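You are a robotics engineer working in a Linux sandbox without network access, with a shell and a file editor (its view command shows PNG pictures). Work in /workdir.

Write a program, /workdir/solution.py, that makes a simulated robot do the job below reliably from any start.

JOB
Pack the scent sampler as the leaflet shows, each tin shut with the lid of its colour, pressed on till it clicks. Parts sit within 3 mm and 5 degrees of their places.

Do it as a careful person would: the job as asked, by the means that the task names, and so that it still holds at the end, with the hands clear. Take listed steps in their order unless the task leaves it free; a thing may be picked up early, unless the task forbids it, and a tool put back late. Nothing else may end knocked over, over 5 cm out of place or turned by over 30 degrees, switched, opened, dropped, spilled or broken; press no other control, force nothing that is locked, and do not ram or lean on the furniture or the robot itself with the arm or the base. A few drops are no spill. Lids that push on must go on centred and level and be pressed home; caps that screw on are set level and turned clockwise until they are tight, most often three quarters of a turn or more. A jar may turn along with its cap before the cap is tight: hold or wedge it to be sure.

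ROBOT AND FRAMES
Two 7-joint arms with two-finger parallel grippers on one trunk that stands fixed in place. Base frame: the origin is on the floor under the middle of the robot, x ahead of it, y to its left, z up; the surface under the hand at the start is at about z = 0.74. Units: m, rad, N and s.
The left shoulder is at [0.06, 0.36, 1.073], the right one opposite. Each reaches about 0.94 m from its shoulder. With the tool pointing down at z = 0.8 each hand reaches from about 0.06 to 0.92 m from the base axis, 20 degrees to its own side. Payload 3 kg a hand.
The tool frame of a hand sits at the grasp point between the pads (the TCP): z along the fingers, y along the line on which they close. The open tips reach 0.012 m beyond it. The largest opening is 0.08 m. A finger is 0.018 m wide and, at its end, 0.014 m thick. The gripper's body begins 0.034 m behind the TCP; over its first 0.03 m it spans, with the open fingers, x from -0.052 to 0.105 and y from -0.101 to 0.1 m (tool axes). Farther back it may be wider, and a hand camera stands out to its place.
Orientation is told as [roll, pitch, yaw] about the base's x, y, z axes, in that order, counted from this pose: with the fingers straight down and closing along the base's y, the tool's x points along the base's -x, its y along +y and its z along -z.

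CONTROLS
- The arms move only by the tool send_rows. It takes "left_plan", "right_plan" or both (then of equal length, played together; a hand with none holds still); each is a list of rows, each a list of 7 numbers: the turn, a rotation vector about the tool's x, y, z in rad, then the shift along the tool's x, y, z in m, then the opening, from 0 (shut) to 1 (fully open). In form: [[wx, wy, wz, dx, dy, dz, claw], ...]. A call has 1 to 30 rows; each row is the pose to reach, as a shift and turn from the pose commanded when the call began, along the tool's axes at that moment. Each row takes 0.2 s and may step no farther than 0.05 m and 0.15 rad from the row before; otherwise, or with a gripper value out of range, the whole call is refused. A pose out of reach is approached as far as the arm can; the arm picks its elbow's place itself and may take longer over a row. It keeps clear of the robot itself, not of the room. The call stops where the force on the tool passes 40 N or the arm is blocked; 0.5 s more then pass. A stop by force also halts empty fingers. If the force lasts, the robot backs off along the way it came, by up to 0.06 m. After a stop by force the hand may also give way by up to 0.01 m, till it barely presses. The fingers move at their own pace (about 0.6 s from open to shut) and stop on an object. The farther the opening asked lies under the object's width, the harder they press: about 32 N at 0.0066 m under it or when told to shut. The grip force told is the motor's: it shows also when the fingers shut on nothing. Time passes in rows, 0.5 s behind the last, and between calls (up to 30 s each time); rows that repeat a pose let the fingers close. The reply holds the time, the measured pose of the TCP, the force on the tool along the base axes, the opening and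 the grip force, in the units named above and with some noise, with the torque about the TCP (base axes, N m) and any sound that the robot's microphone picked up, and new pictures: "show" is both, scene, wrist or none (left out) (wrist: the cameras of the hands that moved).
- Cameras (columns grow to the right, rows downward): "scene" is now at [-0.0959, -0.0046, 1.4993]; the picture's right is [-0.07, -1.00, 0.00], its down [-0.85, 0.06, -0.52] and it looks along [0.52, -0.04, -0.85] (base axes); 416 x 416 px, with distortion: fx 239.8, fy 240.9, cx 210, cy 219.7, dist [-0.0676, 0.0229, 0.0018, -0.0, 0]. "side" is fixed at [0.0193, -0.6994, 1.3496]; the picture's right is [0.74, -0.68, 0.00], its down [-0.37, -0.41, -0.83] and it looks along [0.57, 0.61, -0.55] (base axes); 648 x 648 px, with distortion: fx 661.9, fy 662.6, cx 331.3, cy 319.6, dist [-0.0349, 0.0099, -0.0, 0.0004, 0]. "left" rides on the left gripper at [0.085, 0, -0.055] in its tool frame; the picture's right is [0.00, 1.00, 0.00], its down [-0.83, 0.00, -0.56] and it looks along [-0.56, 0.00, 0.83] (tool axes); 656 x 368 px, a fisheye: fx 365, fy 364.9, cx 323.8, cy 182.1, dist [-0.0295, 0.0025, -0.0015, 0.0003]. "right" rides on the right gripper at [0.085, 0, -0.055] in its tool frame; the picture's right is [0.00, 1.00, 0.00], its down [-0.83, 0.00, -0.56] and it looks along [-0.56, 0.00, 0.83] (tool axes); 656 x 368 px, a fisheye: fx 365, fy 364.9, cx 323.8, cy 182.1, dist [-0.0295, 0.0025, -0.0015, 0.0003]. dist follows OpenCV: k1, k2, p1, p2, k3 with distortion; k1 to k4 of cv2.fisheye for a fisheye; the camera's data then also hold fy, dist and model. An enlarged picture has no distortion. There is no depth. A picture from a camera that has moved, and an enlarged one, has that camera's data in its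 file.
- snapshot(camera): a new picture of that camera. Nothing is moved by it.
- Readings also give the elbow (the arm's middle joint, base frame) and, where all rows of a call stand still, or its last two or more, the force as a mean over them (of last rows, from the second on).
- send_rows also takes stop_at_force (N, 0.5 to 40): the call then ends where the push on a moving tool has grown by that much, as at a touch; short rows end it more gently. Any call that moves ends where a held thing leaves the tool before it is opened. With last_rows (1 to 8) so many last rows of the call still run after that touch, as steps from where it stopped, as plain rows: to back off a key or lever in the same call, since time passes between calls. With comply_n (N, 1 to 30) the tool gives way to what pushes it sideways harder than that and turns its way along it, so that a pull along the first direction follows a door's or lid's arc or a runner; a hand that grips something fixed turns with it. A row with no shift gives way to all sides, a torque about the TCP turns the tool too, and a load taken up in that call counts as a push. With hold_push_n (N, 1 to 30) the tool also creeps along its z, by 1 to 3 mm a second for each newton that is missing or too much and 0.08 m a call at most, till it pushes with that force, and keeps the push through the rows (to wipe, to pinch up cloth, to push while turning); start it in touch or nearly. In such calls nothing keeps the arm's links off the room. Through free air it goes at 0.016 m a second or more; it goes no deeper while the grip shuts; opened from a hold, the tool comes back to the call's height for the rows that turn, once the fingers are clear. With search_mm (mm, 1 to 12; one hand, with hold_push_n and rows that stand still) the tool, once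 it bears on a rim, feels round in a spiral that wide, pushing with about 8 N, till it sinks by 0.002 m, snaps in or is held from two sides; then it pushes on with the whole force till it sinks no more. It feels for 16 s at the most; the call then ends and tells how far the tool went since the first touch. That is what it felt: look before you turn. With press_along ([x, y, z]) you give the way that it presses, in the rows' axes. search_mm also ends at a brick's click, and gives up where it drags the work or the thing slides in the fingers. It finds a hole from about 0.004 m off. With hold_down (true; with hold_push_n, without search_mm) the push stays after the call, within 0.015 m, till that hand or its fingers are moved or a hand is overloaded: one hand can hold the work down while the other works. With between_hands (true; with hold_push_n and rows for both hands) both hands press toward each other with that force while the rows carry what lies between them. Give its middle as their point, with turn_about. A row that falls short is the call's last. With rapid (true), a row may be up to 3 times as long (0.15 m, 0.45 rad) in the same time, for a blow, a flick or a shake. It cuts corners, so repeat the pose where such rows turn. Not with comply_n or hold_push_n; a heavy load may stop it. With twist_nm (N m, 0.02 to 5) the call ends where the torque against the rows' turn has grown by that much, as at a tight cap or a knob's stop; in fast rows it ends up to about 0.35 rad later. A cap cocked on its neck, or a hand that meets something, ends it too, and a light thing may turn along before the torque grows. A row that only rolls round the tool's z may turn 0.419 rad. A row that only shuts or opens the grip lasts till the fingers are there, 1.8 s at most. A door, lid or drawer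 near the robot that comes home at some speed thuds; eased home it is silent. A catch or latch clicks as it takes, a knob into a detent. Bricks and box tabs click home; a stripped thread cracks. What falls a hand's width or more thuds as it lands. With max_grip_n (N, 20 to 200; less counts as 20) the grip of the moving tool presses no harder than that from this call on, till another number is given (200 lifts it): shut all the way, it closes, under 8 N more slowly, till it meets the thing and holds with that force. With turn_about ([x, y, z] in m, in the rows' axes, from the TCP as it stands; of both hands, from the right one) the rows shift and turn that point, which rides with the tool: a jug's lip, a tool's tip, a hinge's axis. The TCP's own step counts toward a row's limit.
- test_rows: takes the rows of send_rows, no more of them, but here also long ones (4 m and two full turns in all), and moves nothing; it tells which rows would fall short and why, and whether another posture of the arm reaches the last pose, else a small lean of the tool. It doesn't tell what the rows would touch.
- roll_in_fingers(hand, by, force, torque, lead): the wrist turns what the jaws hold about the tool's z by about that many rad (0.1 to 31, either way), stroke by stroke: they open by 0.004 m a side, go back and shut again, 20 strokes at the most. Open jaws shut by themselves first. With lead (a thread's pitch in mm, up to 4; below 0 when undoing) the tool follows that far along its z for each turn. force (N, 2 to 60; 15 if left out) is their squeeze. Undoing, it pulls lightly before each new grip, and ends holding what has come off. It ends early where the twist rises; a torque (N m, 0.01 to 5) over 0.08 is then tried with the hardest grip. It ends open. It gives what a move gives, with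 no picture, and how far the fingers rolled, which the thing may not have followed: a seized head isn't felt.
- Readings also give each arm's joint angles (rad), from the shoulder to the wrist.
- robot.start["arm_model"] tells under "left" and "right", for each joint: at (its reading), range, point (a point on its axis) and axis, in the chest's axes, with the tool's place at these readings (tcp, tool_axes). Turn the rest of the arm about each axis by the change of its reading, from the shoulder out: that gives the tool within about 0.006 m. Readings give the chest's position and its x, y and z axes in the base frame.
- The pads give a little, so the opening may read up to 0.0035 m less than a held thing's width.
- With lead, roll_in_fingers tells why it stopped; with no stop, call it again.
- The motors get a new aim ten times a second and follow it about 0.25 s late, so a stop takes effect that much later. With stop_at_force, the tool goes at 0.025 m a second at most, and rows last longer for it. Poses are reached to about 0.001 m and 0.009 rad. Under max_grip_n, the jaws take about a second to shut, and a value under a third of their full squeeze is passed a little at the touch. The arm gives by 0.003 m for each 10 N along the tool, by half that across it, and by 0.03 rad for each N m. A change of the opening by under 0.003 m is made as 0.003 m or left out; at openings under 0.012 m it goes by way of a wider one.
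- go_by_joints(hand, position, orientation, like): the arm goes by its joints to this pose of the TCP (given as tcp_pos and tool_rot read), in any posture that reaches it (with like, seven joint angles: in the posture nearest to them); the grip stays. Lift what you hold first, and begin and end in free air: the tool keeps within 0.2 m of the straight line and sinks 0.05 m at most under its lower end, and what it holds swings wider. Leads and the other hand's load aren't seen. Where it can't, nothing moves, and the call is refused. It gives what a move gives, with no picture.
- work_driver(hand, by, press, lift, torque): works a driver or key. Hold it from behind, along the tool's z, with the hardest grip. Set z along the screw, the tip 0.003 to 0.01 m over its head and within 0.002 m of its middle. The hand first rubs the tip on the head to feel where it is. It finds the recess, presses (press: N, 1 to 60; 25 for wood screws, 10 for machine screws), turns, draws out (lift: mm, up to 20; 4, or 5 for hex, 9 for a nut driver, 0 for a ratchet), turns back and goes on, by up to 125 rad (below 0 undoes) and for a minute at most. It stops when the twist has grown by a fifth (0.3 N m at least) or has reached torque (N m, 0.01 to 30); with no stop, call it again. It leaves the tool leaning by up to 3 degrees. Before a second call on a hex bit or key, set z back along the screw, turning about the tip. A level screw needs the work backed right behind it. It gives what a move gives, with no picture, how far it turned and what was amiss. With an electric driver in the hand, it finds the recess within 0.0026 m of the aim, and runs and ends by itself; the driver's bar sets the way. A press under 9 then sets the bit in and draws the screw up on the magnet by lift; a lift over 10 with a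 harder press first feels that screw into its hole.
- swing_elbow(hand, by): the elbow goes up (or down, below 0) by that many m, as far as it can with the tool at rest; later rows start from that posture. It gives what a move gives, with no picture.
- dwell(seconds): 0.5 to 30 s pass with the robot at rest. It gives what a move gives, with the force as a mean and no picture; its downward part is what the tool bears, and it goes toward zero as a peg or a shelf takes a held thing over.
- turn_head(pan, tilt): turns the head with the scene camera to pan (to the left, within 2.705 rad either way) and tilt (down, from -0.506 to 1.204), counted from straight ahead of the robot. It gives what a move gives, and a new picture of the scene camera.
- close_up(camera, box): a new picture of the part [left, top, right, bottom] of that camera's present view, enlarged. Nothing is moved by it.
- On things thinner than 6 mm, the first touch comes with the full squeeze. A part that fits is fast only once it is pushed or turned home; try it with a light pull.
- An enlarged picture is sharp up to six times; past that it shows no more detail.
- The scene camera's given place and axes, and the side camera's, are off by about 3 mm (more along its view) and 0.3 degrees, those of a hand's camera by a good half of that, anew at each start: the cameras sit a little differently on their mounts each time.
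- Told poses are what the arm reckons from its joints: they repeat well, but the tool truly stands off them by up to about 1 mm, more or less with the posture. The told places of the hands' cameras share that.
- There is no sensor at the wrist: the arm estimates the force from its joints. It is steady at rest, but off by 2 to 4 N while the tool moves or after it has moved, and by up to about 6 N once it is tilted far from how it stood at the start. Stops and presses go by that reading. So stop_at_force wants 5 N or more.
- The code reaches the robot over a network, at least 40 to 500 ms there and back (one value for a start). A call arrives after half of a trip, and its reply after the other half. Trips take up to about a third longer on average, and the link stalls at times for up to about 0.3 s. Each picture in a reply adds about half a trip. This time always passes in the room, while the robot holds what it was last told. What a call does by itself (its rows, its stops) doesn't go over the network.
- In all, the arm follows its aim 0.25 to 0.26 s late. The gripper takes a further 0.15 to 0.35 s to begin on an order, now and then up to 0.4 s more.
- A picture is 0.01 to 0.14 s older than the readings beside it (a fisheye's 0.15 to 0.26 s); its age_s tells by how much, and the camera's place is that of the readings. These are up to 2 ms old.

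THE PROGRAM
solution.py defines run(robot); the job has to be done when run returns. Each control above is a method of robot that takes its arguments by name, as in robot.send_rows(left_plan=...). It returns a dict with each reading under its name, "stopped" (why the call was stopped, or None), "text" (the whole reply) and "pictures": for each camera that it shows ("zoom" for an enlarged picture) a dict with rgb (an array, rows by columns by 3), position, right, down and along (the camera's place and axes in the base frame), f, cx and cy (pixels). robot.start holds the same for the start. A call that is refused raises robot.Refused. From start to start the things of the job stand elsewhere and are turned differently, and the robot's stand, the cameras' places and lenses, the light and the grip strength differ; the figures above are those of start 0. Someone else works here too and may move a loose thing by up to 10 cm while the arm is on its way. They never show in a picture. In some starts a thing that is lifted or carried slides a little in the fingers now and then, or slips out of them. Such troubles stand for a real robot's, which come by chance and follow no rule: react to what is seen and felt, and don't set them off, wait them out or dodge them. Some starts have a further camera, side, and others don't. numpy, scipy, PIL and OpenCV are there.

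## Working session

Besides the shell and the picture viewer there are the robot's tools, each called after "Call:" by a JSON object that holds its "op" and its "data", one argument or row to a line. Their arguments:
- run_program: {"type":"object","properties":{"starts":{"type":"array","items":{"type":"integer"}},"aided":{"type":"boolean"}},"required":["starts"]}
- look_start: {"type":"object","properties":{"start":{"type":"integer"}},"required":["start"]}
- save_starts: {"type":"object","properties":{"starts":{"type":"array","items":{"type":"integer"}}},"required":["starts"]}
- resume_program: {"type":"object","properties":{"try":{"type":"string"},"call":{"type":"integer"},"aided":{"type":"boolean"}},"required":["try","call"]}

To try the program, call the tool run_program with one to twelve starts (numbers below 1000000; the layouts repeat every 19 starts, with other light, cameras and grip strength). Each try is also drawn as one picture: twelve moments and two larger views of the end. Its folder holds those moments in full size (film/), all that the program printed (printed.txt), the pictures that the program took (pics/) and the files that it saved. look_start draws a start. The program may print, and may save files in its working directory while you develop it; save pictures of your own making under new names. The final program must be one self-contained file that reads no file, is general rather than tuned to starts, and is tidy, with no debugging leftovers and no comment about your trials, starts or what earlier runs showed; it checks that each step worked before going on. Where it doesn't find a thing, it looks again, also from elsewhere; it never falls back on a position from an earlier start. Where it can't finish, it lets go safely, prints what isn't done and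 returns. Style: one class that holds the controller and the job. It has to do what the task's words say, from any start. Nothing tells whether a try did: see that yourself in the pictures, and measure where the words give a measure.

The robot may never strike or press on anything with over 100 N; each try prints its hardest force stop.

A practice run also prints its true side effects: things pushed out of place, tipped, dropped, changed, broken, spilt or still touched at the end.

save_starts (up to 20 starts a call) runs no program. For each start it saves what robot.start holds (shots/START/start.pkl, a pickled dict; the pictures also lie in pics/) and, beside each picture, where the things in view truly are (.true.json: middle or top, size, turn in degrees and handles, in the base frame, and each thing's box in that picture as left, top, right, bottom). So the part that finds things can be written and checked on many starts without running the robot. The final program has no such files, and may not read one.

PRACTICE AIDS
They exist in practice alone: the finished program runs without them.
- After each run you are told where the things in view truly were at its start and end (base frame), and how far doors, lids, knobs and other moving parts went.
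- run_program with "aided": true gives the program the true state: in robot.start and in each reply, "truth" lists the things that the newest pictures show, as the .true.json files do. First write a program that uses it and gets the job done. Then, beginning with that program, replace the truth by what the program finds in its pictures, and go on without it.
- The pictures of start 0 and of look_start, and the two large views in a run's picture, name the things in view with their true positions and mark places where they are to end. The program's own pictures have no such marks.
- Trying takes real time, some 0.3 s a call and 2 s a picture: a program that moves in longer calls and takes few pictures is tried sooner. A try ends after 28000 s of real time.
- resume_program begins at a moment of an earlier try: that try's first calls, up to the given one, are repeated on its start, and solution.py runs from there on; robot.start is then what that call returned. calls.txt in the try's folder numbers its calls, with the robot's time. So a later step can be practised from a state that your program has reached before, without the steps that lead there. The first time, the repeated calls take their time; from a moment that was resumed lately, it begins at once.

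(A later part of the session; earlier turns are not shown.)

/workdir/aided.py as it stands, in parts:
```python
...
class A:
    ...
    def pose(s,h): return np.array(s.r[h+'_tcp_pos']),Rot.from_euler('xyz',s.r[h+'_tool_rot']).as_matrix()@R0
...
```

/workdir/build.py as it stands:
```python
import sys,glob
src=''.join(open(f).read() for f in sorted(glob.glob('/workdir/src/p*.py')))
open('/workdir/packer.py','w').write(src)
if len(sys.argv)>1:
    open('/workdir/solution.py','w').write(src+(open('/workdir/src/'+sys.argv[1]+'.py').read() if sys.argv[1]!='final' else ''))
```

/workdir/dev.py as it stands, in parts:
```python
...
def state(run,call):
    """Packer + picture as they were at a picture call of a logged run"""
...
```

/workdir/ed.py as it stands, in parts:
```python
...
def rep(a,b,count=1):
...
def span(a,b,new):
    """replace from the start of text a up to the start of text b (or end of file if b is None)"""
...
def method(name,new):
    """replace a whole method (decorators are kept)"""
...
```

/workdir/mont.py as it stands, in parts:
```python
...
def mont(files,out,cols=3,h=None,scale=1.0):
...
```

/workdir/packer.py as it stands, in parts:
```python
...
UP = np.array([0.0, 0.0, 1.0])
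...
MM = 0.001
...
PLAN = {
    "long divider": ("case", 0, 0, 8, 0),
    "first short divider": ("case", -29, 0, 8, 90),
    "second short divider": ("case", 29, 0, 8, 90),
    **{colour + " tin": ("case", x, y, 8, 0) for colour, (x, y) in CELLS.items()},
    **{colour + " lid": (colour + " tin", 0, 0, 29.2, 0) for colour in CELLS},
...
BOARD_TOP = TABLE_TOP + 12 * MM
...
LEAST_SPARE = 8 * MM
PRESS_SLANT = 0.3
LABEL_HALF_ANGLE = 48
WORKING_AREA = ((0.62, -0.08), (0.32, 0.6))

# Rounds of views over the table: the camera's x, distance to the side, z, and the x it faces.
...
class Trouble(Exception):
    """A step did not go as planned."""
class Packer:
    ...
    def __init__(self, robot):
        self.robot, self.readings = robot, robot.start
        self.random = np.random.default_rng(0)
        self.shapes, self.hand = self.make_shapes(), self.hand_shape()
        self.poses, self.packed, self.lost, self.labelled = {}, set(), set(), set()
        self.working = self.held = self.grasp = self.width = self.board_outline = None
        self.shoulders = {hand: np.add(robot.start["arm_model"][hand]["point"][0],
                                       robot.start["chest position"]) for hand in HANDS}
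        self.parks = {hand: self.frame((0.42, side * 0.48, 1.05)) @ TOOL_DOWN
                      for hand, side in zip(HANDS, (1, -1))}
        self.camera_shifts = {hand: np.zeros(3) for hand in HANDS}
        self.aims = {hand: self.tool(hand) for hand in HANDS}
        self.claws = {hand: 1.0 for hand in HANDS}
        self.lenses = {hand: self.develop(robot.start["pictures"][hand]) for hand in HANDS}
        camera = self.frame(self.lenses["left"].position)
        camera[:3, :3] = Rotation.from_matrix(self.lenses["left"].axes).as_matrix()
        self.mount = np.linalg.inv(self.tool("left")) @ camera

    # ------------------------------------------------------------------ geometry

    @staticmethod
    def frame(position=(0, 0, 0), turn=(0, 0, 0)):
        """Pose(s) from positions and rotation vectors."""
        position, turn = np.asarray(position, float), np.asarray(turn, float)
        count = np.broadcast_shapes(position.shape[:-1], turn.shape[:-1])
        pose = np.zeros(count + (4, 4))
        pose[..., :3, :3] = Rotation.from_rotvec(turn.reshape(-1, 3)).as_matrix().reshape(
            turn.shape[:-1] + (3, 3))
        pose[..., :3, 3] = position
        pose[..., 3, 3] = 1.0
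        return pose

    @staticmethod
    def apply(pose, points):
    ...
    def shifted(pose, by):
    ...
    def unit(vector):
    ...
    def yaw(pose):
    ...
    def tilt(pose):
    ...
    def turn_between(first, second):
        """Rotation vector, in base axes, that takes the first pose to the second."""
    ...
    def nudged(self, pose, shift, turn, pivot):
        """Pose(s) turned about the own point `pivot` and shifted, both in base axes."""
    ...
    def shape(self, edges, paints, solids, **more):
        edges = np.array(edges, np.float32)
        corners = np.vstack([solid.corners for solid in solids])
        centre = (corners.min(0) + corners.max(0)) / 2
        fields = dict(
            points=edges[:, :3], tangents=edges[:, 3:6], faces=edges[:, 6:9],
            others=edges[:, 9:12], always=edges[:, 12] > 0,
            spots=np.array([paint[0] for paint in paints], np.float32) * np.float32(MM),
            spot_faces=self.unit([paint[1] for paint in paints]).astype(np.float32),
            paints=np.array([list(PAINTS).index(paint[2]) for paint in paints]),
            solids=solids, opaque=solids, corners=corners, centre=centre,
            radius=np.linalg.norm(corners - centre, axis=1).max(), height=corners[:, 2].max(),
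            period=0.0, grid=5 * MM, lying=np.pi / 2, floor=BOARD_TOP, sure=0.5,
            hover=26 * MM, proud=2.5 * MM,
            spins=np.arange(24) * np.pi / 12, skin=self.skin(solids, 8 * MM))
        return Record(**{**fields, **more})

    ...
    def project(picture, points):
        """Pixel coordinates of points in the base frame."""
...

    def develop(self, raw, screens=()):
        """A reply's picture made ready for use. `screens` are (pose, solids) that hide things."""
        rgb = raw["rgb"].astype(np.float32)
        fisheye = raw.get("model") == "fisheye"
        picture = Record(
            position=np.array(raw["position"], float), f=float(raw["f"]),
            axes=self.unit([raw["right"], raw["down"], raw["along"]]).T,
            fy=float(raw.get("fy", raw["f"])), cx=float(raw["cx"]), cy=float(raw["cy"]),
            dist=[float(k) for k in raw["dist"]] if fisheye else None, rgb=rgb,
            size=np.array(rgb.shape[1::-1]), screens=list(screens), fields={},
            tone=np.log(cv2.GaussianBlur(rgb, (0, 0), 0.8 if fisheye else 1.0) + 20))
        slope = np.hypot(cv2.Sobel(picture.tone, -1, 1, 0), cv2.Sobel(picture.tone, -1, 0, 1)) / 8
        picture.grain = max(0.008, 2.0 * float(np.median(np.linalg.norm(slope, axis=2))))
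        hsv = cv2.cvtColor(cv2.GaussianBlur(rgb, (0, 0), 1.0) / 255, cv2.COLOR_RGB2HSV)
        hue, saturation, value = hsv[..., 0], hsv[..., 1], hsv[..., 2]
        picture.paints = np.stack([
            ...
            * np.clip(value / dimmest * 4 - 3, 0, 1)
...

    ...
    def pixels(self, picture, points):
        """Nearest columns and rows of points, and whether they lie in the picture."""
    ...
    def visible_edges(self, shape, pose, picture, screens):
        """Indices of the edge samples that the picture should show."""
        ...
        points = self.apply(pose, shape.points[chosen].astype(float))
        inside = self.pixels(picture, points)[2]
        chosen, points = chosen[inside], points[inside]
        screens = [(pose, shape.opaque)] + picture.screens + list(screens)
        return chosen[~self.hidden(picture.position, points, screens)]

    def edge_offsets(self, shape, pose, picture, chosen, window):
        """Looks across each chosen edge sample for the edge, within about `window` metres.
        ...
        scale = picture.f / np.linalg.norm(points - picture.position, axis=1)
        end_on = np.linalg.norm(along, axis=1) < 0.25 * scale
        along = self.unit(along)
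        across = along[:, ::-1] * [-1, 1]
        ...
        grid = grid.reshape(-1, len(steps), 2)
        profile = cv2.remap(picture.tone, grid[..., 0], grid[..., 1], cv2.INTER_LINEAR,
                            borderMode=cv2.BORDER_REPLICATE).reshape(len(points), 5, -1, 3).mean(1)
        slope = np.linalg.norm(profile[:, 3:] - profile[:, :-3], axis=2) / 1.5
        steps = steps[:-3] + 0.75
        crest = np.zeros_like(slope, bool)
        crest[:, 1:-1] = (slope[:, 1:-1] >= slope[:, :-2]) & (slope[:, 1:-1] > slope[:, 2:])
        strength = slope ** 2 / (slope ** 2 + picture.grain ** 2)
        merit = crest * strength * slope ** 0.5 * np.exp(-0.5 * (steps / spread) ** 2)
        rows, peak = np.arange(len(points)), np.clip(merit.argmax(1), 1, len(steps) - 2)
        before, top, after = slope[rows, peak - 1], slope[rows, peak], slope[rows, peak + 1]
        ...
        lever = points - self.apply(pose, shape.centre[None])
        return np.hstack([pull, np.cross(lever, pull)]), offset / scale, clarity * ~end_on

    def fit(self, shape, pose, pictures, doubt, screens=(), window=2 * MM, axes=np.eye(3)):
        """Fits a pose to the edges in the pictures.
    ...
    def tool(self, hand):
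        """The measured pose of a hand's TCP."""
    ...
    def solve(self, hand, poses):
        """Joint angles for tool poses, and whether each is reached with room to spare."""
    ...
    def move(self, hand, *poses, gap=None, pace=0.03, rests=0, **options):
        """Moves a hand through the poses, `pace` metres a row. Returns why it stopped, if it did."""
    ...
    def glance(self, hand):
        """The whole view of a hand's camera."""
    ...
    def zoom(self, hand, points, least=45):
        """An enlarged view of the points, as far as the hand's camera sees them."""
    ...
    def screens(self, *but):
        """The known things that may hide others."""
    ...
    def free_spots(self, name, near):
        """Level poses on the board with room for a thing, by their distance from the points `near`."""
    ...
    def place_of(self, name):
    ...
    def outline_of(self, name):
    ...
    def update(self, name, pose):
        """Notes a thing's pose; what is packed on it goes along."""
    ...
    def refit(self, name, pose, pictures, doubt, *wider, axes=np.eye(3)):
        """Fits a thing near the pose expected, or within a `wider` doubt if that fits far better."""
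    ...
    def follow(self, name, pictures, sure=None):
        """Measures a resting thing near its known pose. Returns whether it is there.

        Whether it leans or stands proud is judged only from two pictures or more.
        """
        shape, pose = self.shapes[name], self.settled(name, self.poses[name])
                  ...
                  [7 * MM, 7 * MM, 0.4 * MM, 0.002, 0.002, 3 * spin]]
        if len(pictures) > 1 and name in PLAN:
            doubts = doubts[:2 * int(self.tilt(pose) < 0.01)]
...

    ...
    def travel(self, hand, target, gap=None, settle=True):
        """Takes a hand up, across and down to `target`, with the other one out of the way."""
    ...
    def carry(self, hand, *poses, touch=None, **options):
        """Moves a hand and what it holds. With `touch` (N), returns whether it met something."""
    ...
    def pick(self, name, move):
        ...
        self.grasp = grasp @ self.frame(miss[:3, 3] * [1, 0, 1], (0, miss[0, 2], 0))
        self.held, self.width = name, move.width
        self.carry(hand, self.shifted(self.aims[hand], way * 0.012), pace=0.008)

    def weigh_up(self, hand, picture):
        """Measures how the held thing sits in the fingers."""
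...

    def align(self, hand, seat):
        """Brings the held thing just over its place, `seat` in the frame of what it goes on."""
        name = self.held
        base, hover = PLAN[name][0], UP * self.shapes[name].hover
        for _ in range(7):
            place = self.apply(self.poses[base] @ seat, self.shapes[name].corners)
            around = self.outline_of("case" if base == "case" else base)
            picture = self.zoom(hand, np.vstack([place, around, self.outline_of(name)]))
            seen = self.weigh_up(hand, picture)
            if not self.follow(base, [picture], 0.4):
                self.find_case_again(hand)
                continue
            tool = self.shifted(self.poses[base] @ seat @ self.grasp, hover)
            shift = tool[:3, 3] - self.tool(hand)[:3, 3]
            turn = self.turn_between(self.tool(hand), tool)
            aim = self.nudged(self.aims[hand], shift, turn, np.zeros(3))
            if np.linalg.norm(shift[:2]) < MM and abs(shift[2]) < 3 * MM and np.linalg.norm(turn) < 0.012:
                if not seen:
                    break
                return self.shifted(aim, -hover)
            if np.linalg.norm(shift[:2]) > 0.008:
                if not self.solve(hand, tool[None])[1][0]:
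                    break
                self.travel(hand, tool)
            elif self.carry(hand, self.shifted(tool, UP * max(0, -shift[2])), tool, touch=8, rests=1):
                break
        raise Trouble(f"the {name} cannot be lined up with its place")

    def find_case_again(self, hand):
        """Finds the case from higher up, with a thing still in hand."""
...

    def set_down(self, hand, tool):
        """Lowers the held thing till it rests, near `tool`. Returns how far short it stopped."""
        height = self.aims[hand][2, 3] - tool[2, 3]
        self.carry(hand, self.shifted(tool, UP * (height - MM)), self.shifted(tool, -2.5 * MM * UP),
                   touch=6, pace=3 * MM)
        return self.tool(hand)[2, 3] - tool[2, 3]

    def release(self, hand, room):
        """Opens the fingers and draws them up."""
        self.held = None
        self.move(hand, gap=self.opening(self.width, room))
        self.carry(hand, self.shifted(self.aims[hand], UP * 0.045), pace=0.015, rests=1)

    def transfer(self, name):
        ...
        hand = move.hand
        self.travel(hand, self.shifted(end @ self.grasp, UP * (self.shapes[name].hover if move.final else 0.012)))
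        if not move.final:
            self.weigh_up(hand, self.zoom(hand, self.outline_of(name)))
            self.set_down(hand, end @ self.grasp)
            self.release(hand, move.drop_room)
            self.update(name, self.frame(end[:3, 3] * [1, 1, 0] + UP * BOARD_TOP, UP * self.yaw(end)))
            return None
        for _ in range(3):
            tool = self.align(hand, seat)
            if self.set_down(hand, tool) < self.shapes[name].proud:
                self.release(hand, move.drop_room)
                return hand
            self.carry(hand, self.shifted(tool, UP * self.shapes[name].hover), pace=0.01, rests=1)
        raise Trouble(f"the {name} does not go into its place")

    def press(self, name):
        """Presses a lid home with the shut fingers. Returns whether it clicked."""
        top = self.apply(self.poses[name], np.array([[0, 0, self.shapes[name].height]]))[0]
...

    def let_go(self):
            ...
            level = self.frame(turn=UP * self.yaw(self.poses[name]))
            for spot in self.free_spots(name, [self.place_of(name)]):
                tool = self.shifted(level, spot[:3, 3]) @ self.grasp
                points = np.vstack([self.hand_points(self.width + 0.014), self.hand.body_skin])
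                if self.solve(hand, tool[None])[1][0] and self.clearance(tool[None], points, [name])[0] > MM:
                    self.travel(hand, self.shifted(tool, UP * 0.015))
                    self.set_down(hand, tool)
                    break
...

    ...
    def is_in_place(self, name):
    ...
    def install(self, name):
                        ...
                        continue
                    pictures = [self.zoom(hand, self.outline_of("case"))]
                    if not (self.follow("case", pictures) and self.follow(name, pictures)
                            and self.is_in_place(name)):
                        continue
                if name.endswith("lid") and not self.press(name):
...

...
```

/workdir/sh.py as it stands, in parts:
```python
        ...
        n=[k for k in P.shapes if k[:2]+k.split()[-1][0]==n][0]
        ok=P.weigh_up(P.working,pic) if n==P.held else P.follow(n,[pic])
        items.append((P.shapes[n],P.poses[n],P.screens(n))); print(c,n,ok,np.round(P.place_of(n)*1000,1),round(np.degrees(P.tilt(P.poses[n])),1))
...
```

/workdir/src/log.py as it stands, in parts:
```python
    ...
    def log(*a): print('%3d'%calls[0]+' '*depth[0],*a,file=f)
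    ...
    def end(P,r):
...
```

```bash
cd /workdir; python - <<'E'
from ed import *
rep('''        slope = np.linalg.norm(profile[:, 3:] - profile[:, :-3], axis=2) / 1.5
        steps = steps[:-3] + 0.75
        crest = np.zeros_like(slope, bool)
        crest[:, 1:-1] = (slope[:, 1:-1] >= slope[:, :-2]) & (slope[:, 1:-1] > slope[:, 2:])
        strength = slope ** 2 / (slope ** 2 + picture.grain ** 2)
        merit = crest * strength * slope ** 0.5 * np.exp(-0.5 * (steps / spread) ** 2)
''','''        contrast = np.linalg.norm(profile[:, 3:] - profile[:, :-3], axis=2) / 1.5
        light = np.exp(GAMMA * (profile - 5))
        slope = np.linalg.norm(light[:, 3:] - light[:, :-3], axis=2)
        steps = steps[:-3] + 0.75
        crest = np.zeros_like(slope, bool)
        crest[:, 1:-1] = (slope[:, 1:-1] >= slope[:, :-2]) & (slope[:, 1:-1] > slope[:, 2:])
        strength = contrast ** 2 / (contrast ** 2 + picture.grain ** 2)
        merit = crest * strength * contrast ** 0.5 * np.exp(-0.5 * (steps / spread) ** 2)
''')
rep('PRESS_SLANT = 0.3\n','PRESS_SLANT = 0.3\nGAMMA = 1.0\n')
E
python build.py; cat > t7.py <<'E'
from dev import *
import packer
run='013_start26'
for c in (48,77,106,194,231,233):
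    P,pic=state(run,c); n=P.held; t=P.tool('right'); o=[]
    for g in (0.01,1,1.6,2.2):
        packer.GAMMA=g
        f=P.fit(P.shapes[n],P.poses[n],[pic],[.006,.001,.006,.01,.1,.008],P.screens(n),0.002,t[:3,:3])
        d=np.linalg.inv(P.poses[n])@f.pose
        o.append('%s %.1f e%.2f'%(np.round((P.apply(d,P.shapes[n].centre[None])[0]-P.shapes[n].centre)*1000,1),np.degrees(d[0,2]),f.edges))
    print(c,' | '.join(o))
E
python t7.py
```

```text
48 [-0.2 -0.7  0.3] -0.3 e0.61 | [-0.1 -0.7  0.2] -0.3 e0.62 | [-0.1 -0.8  0.1] -0.4 e0.63 | [-0.  -0.8  0.1] -0.4 e0.63
77 [-0.4 -0.5  0.2] -0.3 e0.60 | [-0.4 -0.5  0.1] -0.3 e0.62 | [-0.3 -0.5  0.1] -0.3 e0.63 | [-0.3 -0.6  0. ] -0.4 e0.63
106 [ 0.1 -0.7  0.2] -0.3 e0.60 | [ 0.2 -0.7  0.1] -0.4 e0.61 | [ 0.2 -0.7 -0. ] -0.4 e0.62 | [ 0.3 -0.7 -0. ] -0.5 e0.62
194 [-0.2  0.7  2.5] 2.9 e0.75 | [0.1 0.7 1.2] 1.7 e0.64 | [0.3 0.7 0.6] 1.0 e0.59 | [ 0.4  0.8 -0.1] 0.3 e0.59
231 [-0.4  0.7  2.4] 2.4 e0.60 | [-0.3  0.7  1.4] 1.3 e0.59 | [-0.2  0.7  0.8] 0.7 e0.59 | [-0.2  0.7  0.3] 0.1 e0.59
233 [-0.3  0.2  2.2] 2.5 e0.61 | [-0.1  0.2  1.1] 1.3 e0.58 | [-0.   0.2  0.5] 0.7 e0.59 | [ 0.   0.2 -0.1] 0.1 e0.59
```

```bash
cd /workdir; python - <<'E'
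from ed import *
rep('PRESS_SLANT = 0.3\nGAMMA = 1.0\n','PRESS_SLANT = 0.3\nGAMMA = 2.2\n')
rep('''            size=np.array(rgb.shape[1::-1]), screens=list(screens), fields={},
            tone=np.log(cv2.GaussianBlur(rgb, (0, 0), 0.8 if fisheye else 1.0) + 20))
''','''            size=np.array(rgb.shape[1::-1]), screens=list(screens), fields={},
            light=cv2.GaussianBlur(rgb ** GAMMA, (0, 0), 0.8 if fisheye else 1.0))
        picture.tone = self.tone(picture.light)
''')
rep('''    def develop(self, raw, screens=()):''','''    @staticmethod
    def tone(light):
        """Light on a scale on which an edge has the same step in the shade as in the sun."""
        return np.log(light ** (1 / GAMMA) + 20)

    def develop(self, raw, screens=()):''')
rep('''        profile = cv2.remap(picture.tone, grid[..., 0], grid[..., 1], cv2.INTER_LINEAR,
                            borderMode=cv2.BORDER_REPLICATE).reshape(len(points), 5, -1, 3).mean(1)
        contrast = np.linalg.norm(profile[:, 3:] - profile[:, :-3], axis=2) / 1.5
        light = np.exp(GAMMA * (profile - 5))
        slope = np.linalg.norm(light[:, 3:] - light[:, :-3], axis=2)
''','''        light = cv2.remap(picture.light, grid[..., 0], grid[..., 1], cv2.INTER_LINEAR,
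                          borderMode=cv2.BORDER_REPLICATE).reshape(len(points), 5, -1, 3).mean(1)
        slope, contrast = (np.linalg.norm(values[:, 3:] - values[:, :-3], axis=2) / 1.5
                           for values in (light, self.tone(light)))
''')
E
python build.py; cat > t7.py <<'E'
from dev import *
import packer
run='013_start26'; ims=[]
for c in (48,77,106,194,231,233):
    P,pic=state(run,c); n=P.held; t=P.tool('right'); o=[]; sh=P.shapes[n]
    for dd in ([.0015,.001,.0005,.003,.006,.008],[.006,.001,.006,.01,.1,.008]):
        f=P.fit(sh,P.poses[n],[pic],dd,P.screens(n),0.002,t[:3,:3])
        d=np.linalg.inv(P.poses[n])@f.pose
        o.append('%s %.1f e%.2f'%(np.round((P.apply(d,sh.centre[None])[0]-sh.centre)*1000,1),np.degrees(d[0,2]),f.edges))
    print(c,' | '.join(o))
    if c in(48,194): ims.append(marks(P,pic,sh,f.pose,P.screens(n),2)[:,450:900])
mont(ims,'v/a.png',2,scale=1)
E
cat >> dev.py <<'E'
def marks(P,pic,sh,pose,scr=(),scale=1,gain=1.3,im=None):
    """samples coloured by clarity: green good, red bad"""
    if im is None: im=cv2.resize((255*(pic.rgb[:,:,::-1]/255.)**(1/gain)).astype(np.uint8),None,fx=scale,fy=scale,interpolation=cv2.INTER_CUBIC)
    ch=P.visible_edges(sh,pose,pic,scr); c=P.edge_offsets(sh,pose,pic,ch,0.00045)[2]
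    for (u,v),k in zip(P.project(pic,P.apply(pose,sh.points[ch].astype(float))),c):
        cv2.circle(im,(int(((u+.5)*scale-.5)*16),int(((v+.5)*scale-.5)*16)),24,(0,int(255*k),int(255*(1-k))),-1,cv2.LINE_AA,4)
    return im
E
python t7.py
```

```text
48 [-0.1 -0.8  0.1] -0.1 e0.62 | [-0.1 -0.8  0.1] -0.3 e0.63
77 [-0.3 -0.6  0.1] -0.1 e0.63 | [-0.3 -0.6  0. ] -0.3 e0.63
106 [ 0.2 -0.7  0.1] -0.1 e0.61 | [ 0.2 -0.7  0. ] -0.4 e0.62
194 [ 0.3  0.7 -0.2] 0.1 e0.57 | [0.3 0.7 0.2] 0.7 e0.58
231 [-0.2  0.7  0.1] -0.0 e0.58 | [-0.2  0.7  0.6] 0.4 e0.59
233 [-0.   0.1 -0.1] 0.1 e0.58 | [-0.   0.2  0.3] 0.5 e0.58
```

View /workdir/v/a.png

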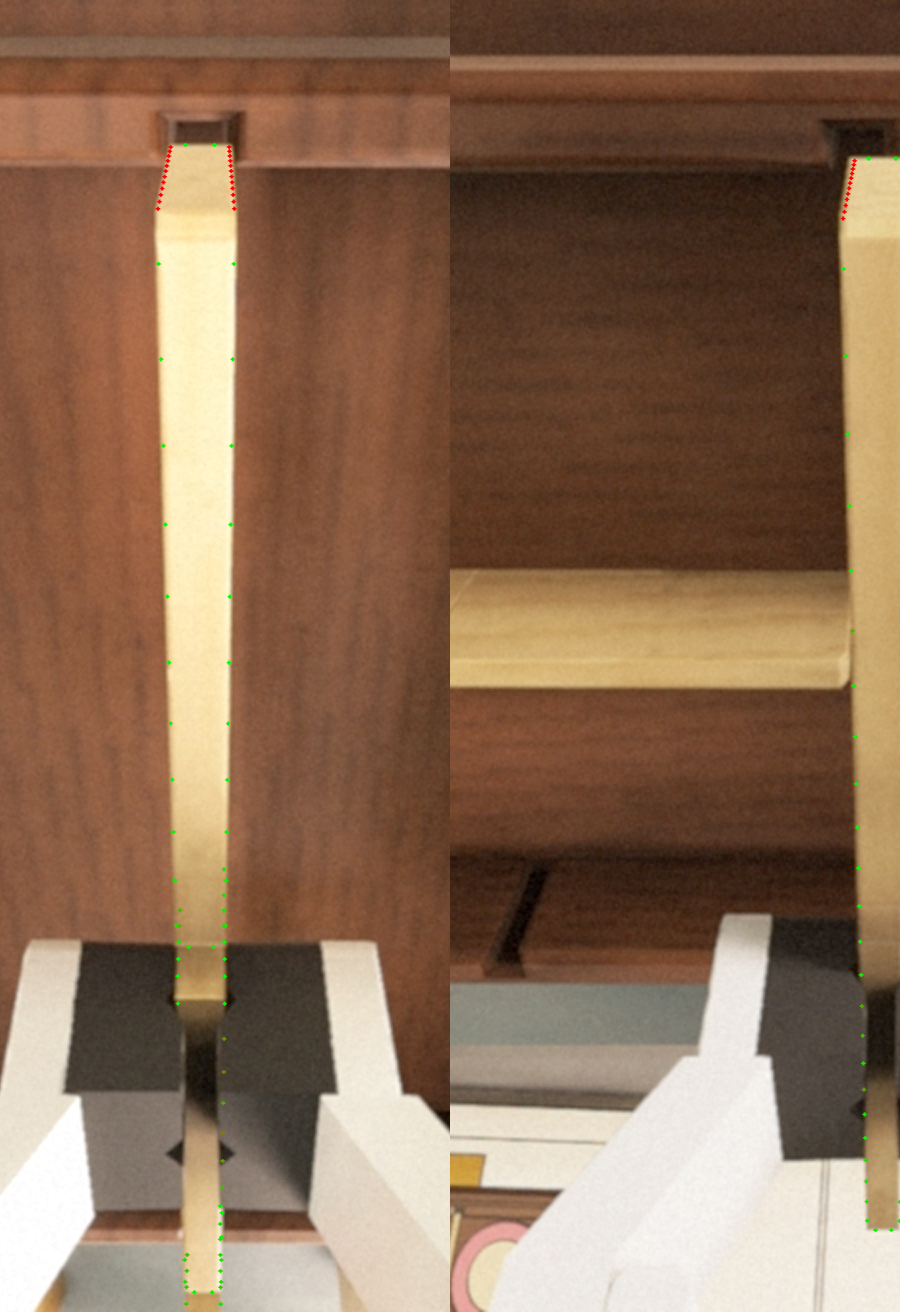

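```bash
cd /workdir; python - <<'E'
from ed import *
rep('''        inside = self.pixels(picture, points)[2]
        chosen, points = chosen[inside], points[inside]
''','''        end_on = (self.unit(points - picture.position) * (shape.tangents[chosen] @ pose[:3, :3].T)).sum(1)
        useful = self.pixels(picture, points)[2] & (np.abs(end_on) < 0.96)
        chosen, points = chosen[useful], points[useful]
''')
rep('''        end_on = np.linalg.norm(along, axis=1) < 0.25 * scale
''','')
rep('offset / scale, clarity * ~end_on','offset / scale, clarity')
rep('''        Whether it leans or stands proud is judged only from two pictures or more.
''','''        Whether it leans or stands proud is judged only from pictures from different places.
''')
rep('''        if len(pictures) > 1 and name in PLAN:''','''        if name in PLAN and np.ptp([picture.position for picture in pictures], axis=0).max() > 0.02:''')
rep('LABEL_HALF_ANGLE = 48\n','LABEL_HALF_ANGLE = 48\nLOOKING_HEIGHT = 0.07\n')
method('weigh_up','''    def weigh_up(self, hand, pictures):
        """Measures how the held thing sits in the fingers."""
        name, tool = self.held, self.tool(hand)
        shape = self.shapes[name]
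        swing = min(0.25, 0.01 / shape.radius)
        spin = 0.008 if shape.period else 1e-6
        sighting = self.refit(name, self.poses[name], pictures, [1.5 * MM, 0.7 * MM, 0.3 * MM, 0.002, 0.003, spin],
                              np.array([6 * MM, MM, 6 * MM, 0.01, swing, spin]), axes=tool[:3, :3])
        if sighting.score < shape.sure - 0.1:
            raise Trouble(f"the {name} cannot be made out in the fingers")
        self.poses[name], self.grasp = sighting.pose, np.linalg.inv(sighting.pose) @ tool
''')
method('align','''    def align(self, hand, seat):
        """Brings the held thing over its place, `seat` in the frame of what it goes on.

        Returns the tool pose that puts it there.
        """
        name = self.held
        base = PLAN[name][0]
        for _ in range(5):
            over = self.shifted(self.poses[base] @ seat @ self.grasp, UP * LOOKING_HEIGHT)
            if not self.solve(hand, self.shifted(over, -UP * LOOKING_HEIGHT)[None])[1][0]:
                break
            self.travel(hand, over)
            pictures = [self.glance(hand), self.zoom(hand, np.vstack(
                [self.outline_of(name), self.apply(self.poses[base] @ seat, self.shapes[name].corners)]))]
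            self.weigh_up(hand, pictures[1:])
            if not self.follow_case(pictures, base):
                self.find_case_again(hand)
                continue
            tool = self.poses[base] @ seat @ self.grasp
            if (np.linalg.norm(tool[:2, 3] - over[:2, 3]) < 5 * MM
                    and np.linalg.norm(self.turn_between(tool, over)) < 0.05):
                return tool
        raise Trouble(f"the {name} cannot be lined up with its place")

    def follow_case(self, pictures, name="case"):
        """Measures the case, and then a thing in it. Returns whether both are there."""
        return self.follow("case", pictures, 0.4) and (name == "case" or self.follow(name, pictures))
''')
method('set_down','''    def set_down(self, hand, tool):
        """Lowers the held thing till it rests, near `tool`. Returns how far short it stopped."""
        hover = self.shifted(tool, UP * self.shapes[self.held].hover)
        if self.aims[hand][2, 3] < hover[2, 3] or not self.carry(
                hand, self.shifted(tool, UP * (self.aims[hand][2, 3] - tool[2, 3] - 0.01)), hover, touch=8, rests=1):
            aim = self.nudged(self.aims[hand], (tool - self.tool(hand))[:3, 3],
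                              self.turn_between(self.tool(hand), tool), np.zeros(3))
            self.carry(hand, self.shifted(aim, UP * (self.aims[hand][2, 3] - aim[2, 3] - 2 * MM)),
                       self.shifted(aim, -2.5 * MM * UP), touch=6, pace=3 * MM)
        return self.tool(hand)[2, 3] - tool[2, 3]
''')
rep('''self.carry(hand, self.shifted(self.aims[hand], UP * 0.045), pace=0.015, rests=1)''','''self.carry(hand, self.shifted(self.aims[hand], UP * LOOKING_HEIGHT), pace=0.02, rests=1)''')
span('''        self.travel(hand, self.shifted(end @ self.grasp, UP * (self.shapes[name].hover''','''    def press(''','''        if not move.final:
            self.travel(hand, self.shifted(end @ self.grasp, UP * 0.04))
            self.weigh_up(hand, [self.zoom(hand, self.outline_of(name))])
            self.set_down(hand, end @ self.grasp)
            self.release(hand, move.drop_room)
            self.update(name, self.frame(end[:3, 3] * [1, 1, 0] + UP * BOARD_TOP, UP * self.yaw(end)))
            return None
        for _ in range(4):
            tool = self.align(hand, seat)
            if self.set_down(hand, tool) < self.shapes[name].proud:
                self.release(hand, move.drop_room)
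                return hand
            self.carry(hand, self.shifted(self.aims[hand], UP * 0.03), pace=0.01)
        raise Trouble(f"the {name} does not go into its place")

''')
rep('''                    pictures = [self.zoom(hand, self.outline_of("case"))]
                    if not (self.follow("case", pictures) and self.follow(name, pictures)
                            and self.is_in_place(name)):
''','''                    pictures = [self.glance(hand), self.zoom(hand, self.outline_of(name))]
                    if not (self.follow_case(pictures, name) and self.is_in_place(name)):
''')
rep('''                    self.travel(hand, self.shifted(tool, UP * 0.015))
''','''                    self.travel(hand, self.shifted(tool, UP * 0.04))
''')
rep('''            for spot in self.free_spots(name, [self.place_of(name)]):
                tool = self.shifted(level, spot[:3, 3]) @ self.grasp
''','''            spots = [self.shifted(level, spot[:3, 3]) for spot in self.free_spots(name, [self.place_of(name)])]
            for spot in [self.source] * int(self.tilt(self.source) < 0.05) + spots:
                tool = spot @ self.grasp
''')
rep('''        self.held, self.width = name, move.width
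''','''        self.held, self.width, self.source = name, move.width, self.poses[name]
''')
rep('self.working = self.held = self.grasp = self.width = self.board_outline = None','self.working = self.held = self.grasp = self.width = self.source = self.board_outline = None')
rep('hover=26 * MM','hover=28 * MM')
E
sed -i 's/P.weigh_up(P.working,pic)/P.weigh_up(P.working,[pic])/' sh.py; python build.py log
```

```text
(no output)
```

Call:
{"op": "run_program", "data": {
  "starts": [26],
  "aided": true
}}

```text
start 26: the program ran to its end; ended at 950 s after 394 calls; force stops 0; side effects: none; picture: runs/014_start26/film.png
truly, at the start (base frame, m): sampler case middle [0.615, -0.042, 0.767], turned -90.0 degrees; long divider middle [0.543, -0.312, 0.769], turned -90.0 degrees; short divider middle [0.463, -0.312, 0.769], turned -90.0 degrees; short divider middle [0.503, -0.312, 0.769], turned -90.0 degrees; pink tin middle [0.588, 0.303, 0.77], turned -90.0 degrees; green tin middle [0.588, 0.218, 0.77], turned -90.0 degrees; orange tin middle [0.678, 0.303, 0.77], turned -90.0 degrees; purple tin middle [0.704, 0.206, 0.77], turned 120.0 degrees; match pot middle [0.569, 0.112, 0.772], turned 57.0 degrees; snuffer bell middle [0.678, 0.128, 0.772], turned -90.0 degrees; case cover middle [0.74, -0.363, 0.787], turned 164.0 degrees; pink lid middle [0.483, 0.138, 0.757], turned -90.0 degrees; green lid middle [0.483, 0.308, 0.757], turned -90.0 degrees; orange lid middle [0.483, 0.053, 0.757], turned -90.0 degrees; purple lid middle [0.447, 0.224, 0.757], turned -148.0 degrees; divider stand middle [0.503, -0.312, 0.758], turned -90.0 degrees
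truly, at the end (base frame, m): sampler case middle [0.615, -0.042, 0.767], turned -90.0 degrees; long divider middle [0.623, -0.042, 0.771], turned -90.0 degrees; short divider middle [0.622, -0.013, 0.771], turned -180.0 degrees; short divider middle [0.623, -0.071, 0.771], turned 180.0 degrees; pink tin middle [0.591, 0.016, 0.778], turned -89.0 degrees; green tin middle [0.593, -0.098, 0.778], turned -90.0 degrees; orange tin middle [0.651, -0.097, 0.778], turned -90.0 degrees; purple tin middle [0.65, 0.017, 0.778], turned -89.0 degrees; match pot middle [0.593, -0.042, 0.78], turned 59.0 degrees; snuffer bell middle [0.652, -0.043, 0.78], turned -91.0 degrees; case cover middle [0.623, -0.042, 0.795], turned -90.0 degrees; pink lid middle [0.591, 0.016, 0.794], turned -94.0 degrees; green lid middle [0.593, -0.098, 0.794], turned -91.0 degrees; orange lid middle [0.651, -0.097, 0.794], turned -89.0 degrees; purple lid middle [0.65, 0.017, 0.794], turned -148.0 degrees; divider stand middle [0.505, -0.312, 0.758], turned -89.0 degrees
Trying again: the pink lid is no longer there
```

```bash
cd /workdir; grep -v "crossing\|  locate\|transfer\|align r\|align l" runs/014_start26/log.txt | sed -n '30,400p' | cut -c1-135 | grep -v "refit case e0.[6-9]" | head -150
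```

```text
 41   route right final=True cost 0.4 pick [ 543.4 -326.3  781.7] lean 0 yaw 90 drop [622.4 -57.9 783.5] lean 0 yaw 90 room 4.7 11.5
 41   pick long divider
 43    refit long divider e0.92 p0.79 n102 [ 543.6 -312.2  769.1] y90.1 t0.0 |err [ 0.6 -0.2  0.1] y0 t0
 46   pick gap 3.0
 50    refit long divider e0.86 p0.61 n67 [622.9 -42.6 841.1] y90.2 t0.1 |err [0.9 0.4 0.1] y0 t0
 52   call stopped in row 13 (right hand): F [623.1 -57.9 783.7] F[-2.   1.1  2.5] []
 52   set_down short by 0.1
 56  refit long divider e0.93 p0.97 n200 [624.  -43.5 770.8] y89.8 t0.0 |err [ 1.  -0.5 -0.2] y-0 t0
 56  is_in_place True [1.5 0.  2.5]
 56 install first short divider
 63   refit first short divider e0.91 p0.84 n188 [ 464.  -311.5  769.1] y90.1 t0.0 |err [0.  0.5 0.1] y0 t0
 63   route right final=True cost 0.8 pick [ 464.  -295.5  781.6] lean 0 yaw 90 drop [640.  -13.1 783.4] lean 0 yaw -0 room 4.6 3.5
 63   pick first short divider
 65    refit first short divider e0.91 p0.72 n56 [ 464.2 -311.7  769. ] y90.2 t0.0 |err [ 0.2  0.3 -0. ] y0 t0
 68   pick gap 3.0
 72    refit first short divider e0.85 p0.82 n47 [623.3 -12.7 840.6] y0.2 t0.2 |err [1.3 0.3 0.6] y0 t0
 72    refit case e0.58 p0.81 n236 [615.9 -41.8 767.7] y-90.0 t0.1 |err [0.9 0.2 0.7] y0 t0
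 74   call stopped in row 7 (right hand): F [639.  -12.4 805.1] F[-0.1  0.2  1. ] []
 74   set_down short by 20.5
 78    refit first short divider e0.85 p0.97 n48 [623.5 -11.8 842.1] y-0.3 t0.2 |err [1.5 0.2 0.1] y-0 t0
 80   set_down short by -0.5
 84  refit case e0.55 p0.81 n220 [616.1 -42.7 767.3] y-90.1 t0.1 |err [ 1.1 -0.7  0.3] y-0 t0
 84  refit first short divider e0.93 p0.97 n98 [622.7 -13.1 771.3] y0.2 t0.0 |err [ 0.7 -0.1  0.3] y0 t0
 84  is_in_place True [1.6 0.1 5.5]
 84 install second short divider
 91   refit second short divider e0.93 p0.84 n187 [ 505.  -311.4  768.9] y90.5 t0.0 |err [ 0.   0.6 -0.1] y-1 t0
 91   route right final=True cost 0.8 pick [ 504.9 -295.4  781.4] lean 0 yaw 90 drop [640.1 -71.7 783.9] lean 0 yaw -0 room 4.4 3.5
 91   pick second short divider
 93    refit second short divider e0.91 p0.97 n56 [ 505.4 -311.9  768.8] y90.6 t0.0 |err [ 0.4  0.1 -0.2] y-0 t0
 96   pick gap 3.0
100    refit second short divider e0.85 p0.87 n49 [623.7 -71.2 841.4] y0.1 t0.2 |err [ 0.7 -0.2  0.4] y0 t0
102   call stopped in row 13 (right hand): F [640.  -71.4 783.6] F[-0.8 -0.5 -1.4] []
102   set_down short by -0.4
106  refit case e0.59 p0.81 n210 [616.4 -41.6 767.7] y-90.1 t0.1 |err [1.4 0.4 0.7] y-0 t0
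106  refit second short divider e0.91 p0.97 n98 [623.2 -70.9 771.6] y-0.2 t0.0 |err [0.2 0.1 0.6] y-0 t0
106  is_in_place True [1.2 0.  2.7]
106 install purple tin
115   refit purple tin e0.83 p0.97 n119 [704.  205.6 770.9] y1.0 t0.0 |err [-0.  -0.4  0.9] y-119 t0
115  read_label purple tin
115  read_label True [704.  205.6 770.9] y120.0 t0.0 |err [-0.  -0.4  0.9] y0 t0
115   route left final=True cost 0.7 pick [704.  205.6 791.9] lean 0 yaw -90 drop [653.5  16.4 799.7] lean 0 yaw 60 room 27.9 5.0
115   pick purple tin
117    refit purple tin e0.90 p0.97 n59 [703.  205.8 771. ] y120.0 t0.0 |err [-1.  -0.2  1. ] y-0 t0
120   pick gap 46.0
124    refit purple tin e0.88 p0.97 n54 [655.   15.4 849.8] y-90.1 t0.1 |err [0.  0.4 1.8] y-0 t0
126   call stopped in row 13 (left hand): F [652.1  17.5 802. ] F[1.  0.9 1.5] []
126   set_down short by 1.4
130  refit case e0.59 p0.71 n119 [616.  -41.2 767.2] y-89.1 t0.0 |err [1.  0.8 0.2] y1 t0
130  refit purple tin e0.82 p0.95 n104 [652.4  16.6 778.5] y-88.8 t0.0 |err [0.4 0.6 0.5] y0 t0
130  is_in_place True [0.8 0.3 0.7]
130 install orange tin
137   refit orange tin e0.90 p0.97 n118 [677.4 303.1 771.4] y-1.7 t0.0 |err [-0.6  0.1  1.4] y88 t0
137  read_label orange tin
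137  read_label True [677.4 303.1 771.4] y-90.0 t0.0 |err [-0.6  0.1  1.4] y0 t0
137   route left final=True cost 0.0 pick [677.4 303.1 792.4] lean 0 yaw -15 drop [653.9 -98.7 799.2] lean 0 yaw -14 room 28.4 5.0
137   pick orange tin
140    refit orange tin e0.91 p0.97 n59 [677.9 303.  771.6] y-90.0 t0.0 |err [-0.1 -0.   1.6] y0 t0
143   pick gap 46.2
147    refit orange tin e0.87 p0.82 n53 [653.  -99.7 848.2] y-88.9 t0.2 |err [-0.  -0.7  2.2] y0 t0
149   call stopped in row 13 (left hand): F [652.4 -97.3 800.4] F[0.5 1.  2.4] []
149   set_down short by 1.5
153  refit orange tin e0.88 p0.83 n102 [653.2 -98.7 778.5] y-89.3 t0.0 |err [ 0.2 -0.7  0.5] y1 t0
153  is_in_place True [1.3 0.3 0.2]
153 install green tin
160   refit green tin e0.90 p0.97 n118 [587.9 218.2 771.4] y0.5 t0.0 |err [-0.1  0.2  1.4] y90 t0
160  read_label green tin
160  read_label True [587.9 218.2 771.4] y-90.0 t0.0 |err [-0.1  0.2  1.4] y0 t0
160   route left final=True cost 0.0 pick [587.9 218.2 792.4] lean 0 yaw -30 drop [ 594.9 -100.1  799.2] lean 0 yaw -30 room 16.5 5.0
160   pick green tin
163    refit green tin e0.91 p0.97 n59 [587.8 218.  771.6] y-90.0 t0.0 |err [-0.2  0.   1.6] y-0 t0
166   pick gap 46.5
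170    refit green tin e0.88 p0.97 n56 [ 594.5 -100.7  848. ] y-89.9 t0.1 |err [ 0.5 -0.7  2. ] y0 t0
170    refit case e0.56 p0.90 n147 [615.4 -42.3 767.7] y-90.4 t0.0 |err [ 0.4 -0.3  0.7] y-0 t0
172   call stopped in row 13 (left hand): F [593.3 -99.  799.6] F[0.3 1.1 2. ] []
172   set_down short by 1.0
176  refit case e0.54 p0.79 n150 [615.  -41.8 767.6] y-90.2 t0.0 |err [0.  0.2 0.6] y-0 t0
176  refit green tin e0.80 p0.94 n104 [ 593.6 -100.   778.7] y-90.3 t0.0 |err [-0.4 -0.   0.7] y-0 t0
176  is_in_place True [0.3 0.2 0.7]
176 install pink tin
183   refit pink tin e0.86 p0.97 n119 [587.6 303.  771.2] y2.7 t0.0 |err [-0.4  0.   1.2] y93 t0
183  read_label pink tin
183  read_label True [587.6 303.  771.2] y-90.0 t0.0 |err [-0.4  0.   1.2] y0 t0
183   route left final=True cost 0.0 pick [587.6 303.  792.3] lean 0 yaw -15 drop [594.2  16.2 799.6] lean 0 yaw -15 room 28.3 5.0
183   pick pink tin
186    refit pink tin e0.90 p0.97 n59 [587.8 303.  771.6] y-90.0 t0.0 |err [-0.2  0.   1.6] y-0 t0
189   pick gap 46.2
193    refit pink tin e0.86 p0.94 n55 [593.6  14.8 848.8] y-90.3 t0.4 |err [ 0.6 -0.2  1.8] y1 t0
195   call stopped in row 13 (left hand): F [592.5  17.3 800.6] F[0.  0.9 2.7] []
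195   set_down short by 2.1
199  refit pink tin e0.83 p0.86 n98 [592.5  15.7 778.4] y-89.4 t0.0 |err [ 0.5 -0.3  0.4] y1 t0
199  is_in_place True [1.4 0.5 0.3]
199 install purple lid
205   refit purple lid e0.83 p0.85 n132 [446.6 223.9 758.7] y-0.5 t0.0 |err [-0.4 -0.1  1.7] y148 t0
205   route left final=True cost 0.2 pick [446.6 223.9 768. ] lean 0 yaw -30 drop [652.2  15.1 803.9] lean 0 yaw -30 room 4.0 6.6
205   pick purple lid
208    refit purple lid e0.83 p0.98 n66 [447.1 223.7 759.3] y-0.5 t0.0 |err [ 0.1 -0.3  2.3] y148 t0
211   pick gap 52.0
215    refit purple lid e0.85 p0.98 n63 [650.4  14.4 865.3] y0.6 t0.1 |err [ 0.4 -0.6  2.3] y148 t0
215    refit purple tin e0.82 p0.95 n104 [651.9  15.8 778.7] y-89.8 t0.0 |err [-0.1 -0.2  0.7] y-1 t0
217   call stopped in row 10 (left hand): F [652.4  17.2 806. ] F[0.3 1.7 3.1] []
217   set_down short by 2.7
221  refit purple lid e0.80 p0.87 n132 [652.2  16.  796.1] y0.1 t0.0 |err [ 0.2 -1.   0.1] y148 t0
221  is_in_place True [0.6 0.7 0.4]
221  press purple lid
223   call stopped in row 11 (left hand): F [652.   16.  812.5] F[-0.8  1.8  0.3] []
224   call  [651.3  15.8 810.9] F[ 0.   2.3 18.9] ['heard: snap']
226  press True
226 install orange lid
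232   refit orange lid e0.82 p0.93 n132 [483.2  53.  758.5] y-0.3 t0.0 |err [ 0.2 -0.   1.5] y90 t0
232   route left final=True cost 0.2 pick [483.2  53.  767.8] lean 0 yaw -45 drop [652.1 -98.3 804.7] lean 0 yaw -44 room 3.8 6.6
232   pick orange lid
235    refit orange lid e0.82 p0.87 n66 [483.2  52.5 759.1] y-0.3 t0.0 |err [ 0.2 -0.5  2.1] y90 t0
238   pick gap 52.2
241    refit orange lid e0.80 p0.87 n64 [652.  -98.6 865.8] y0.9 t0.2 |err [ 0.  -0.6  1.8] y90 t0
241    refit orange tin e0.83 p0.49 n98 [653.1 -98.8 778.3] y-89.0 t0.0 |err [ 0.1 -0.8  0.3] y1 t0
243   call stopped in row 11 (left hand): F [655.1 -99.5 805.8] F[-1.8  1.   2.5] []
243   set_down short by 3.2
247  refit orange lid e0.74 p0.87 n132 [653.8 -99.9 795.3] y1.4 t0.0 |err [-0.2 -0.9 -0.7] y89 t0
247  is_in_place True [1.4 0.7 0.4]
247  press orange lid
249   call stopped in row 11 (left hand): F [ 653.9 -100.   812.4] F[-0.2  0.5  2.9] []
250   call  [653.8 -99.5 811.8] F[ 0.4  0.  18.5] []
251   call  [653.4 -99.4 811.1] F[ 0.8 -0.8 27.5] ['heard: snap']
253  press True
253 install green lid
260   refit green lid e0.79 p0.78 n132 [482.7 307.8 758.2] y1.7 t0.0 |err [-0.3 -0.2  1.2] y92 t0
260   route left final=True cost 0.3 pick [482.7 307.8 767.5] lean 0 yaw -28 drop [ 594.  -101.2  803.8] lean 0 yaw -30 room 3.5 6.6
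260   pick green lid
263    refit green lid e0.78 p0.98 n66 [483.5 307.7 758.8] y1.7 t0.0 |err [ 0.5 -0.3  1.8] y92 t0
266   pick gap 52.0
270    refit green lid e0.79 p0.98 n62 [ 593.6 -102.3  864.7] y0.7 t0.4 |err [ 0.6 -0.3  1.7] y92 t0
270    refit green tin e0.80 p0.73 n108 [ 593.8 -100.2  778.2] y-89.1 t0.0 |err [-0.2 -0.2  0.2] y1 t0
272   call stopped in row 11 (left hand): F [594.2 -99.3 804.6] F[-0.1  1.1  2.2] []
272   set_down short by 2.7
276  refit case e0.59 p0.93 n119 [613.6 -42.3 766.9] y-89.1 t0.0 |err [-1.4 -0.3 -0.1] y1 t0
276  refit green lid e0.73 p0.93 n132 [ 594.4 -100.9  795.2] y0.8 t0.0 |err [ 0.4 -0.9 -0.8] y92 t0
276  is_in_place True [0.7 0.7 0.6]
276  press green lid
278   call stopped in row 11 (left hand): F [ 594.5 -102.2  812.4] F[1.  1.6 1.8] []
279   call  [ 593.9 -101.4  811.1] F[ 1.6  1.2 18.9] ['heard: snap']
281  press True
281 install pink lid
287   refit pink lid e0.80 p0.98 n132 [482.8 137.7 758.5] y-0.5 t0.0 |err [-0.2 -0.3  1.5] y89 t0
287   route left final=True cost 0.2 pick [482.8 137.7 767.8] lean 0 yaw -31 drop [590.3  15.2 804.1] lean 0 yaw -28 room 3.8 6.6
287   pick pink lid
290    refit pink lid e0.14 p0.08 n66 [482.8 137.1 758.6] y-0.5 t0.0 |err [-46.2 -49.9   1.6] y88 t0
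290    !! pick Trouble('the pink lid is no longer there')
290  let_go 
293   seek pink lid s0.87 [528.9 186.6 757.2] y5.0 t0.0 |err [-0.1 -0.4  0.2] y94 t0
297   refit pink lid e0.82 p0.98 n132 [529.3 186.5 758.8] y5.0 t0.0 |err [ 0.3 -0.5  1.8] y94 t0
```

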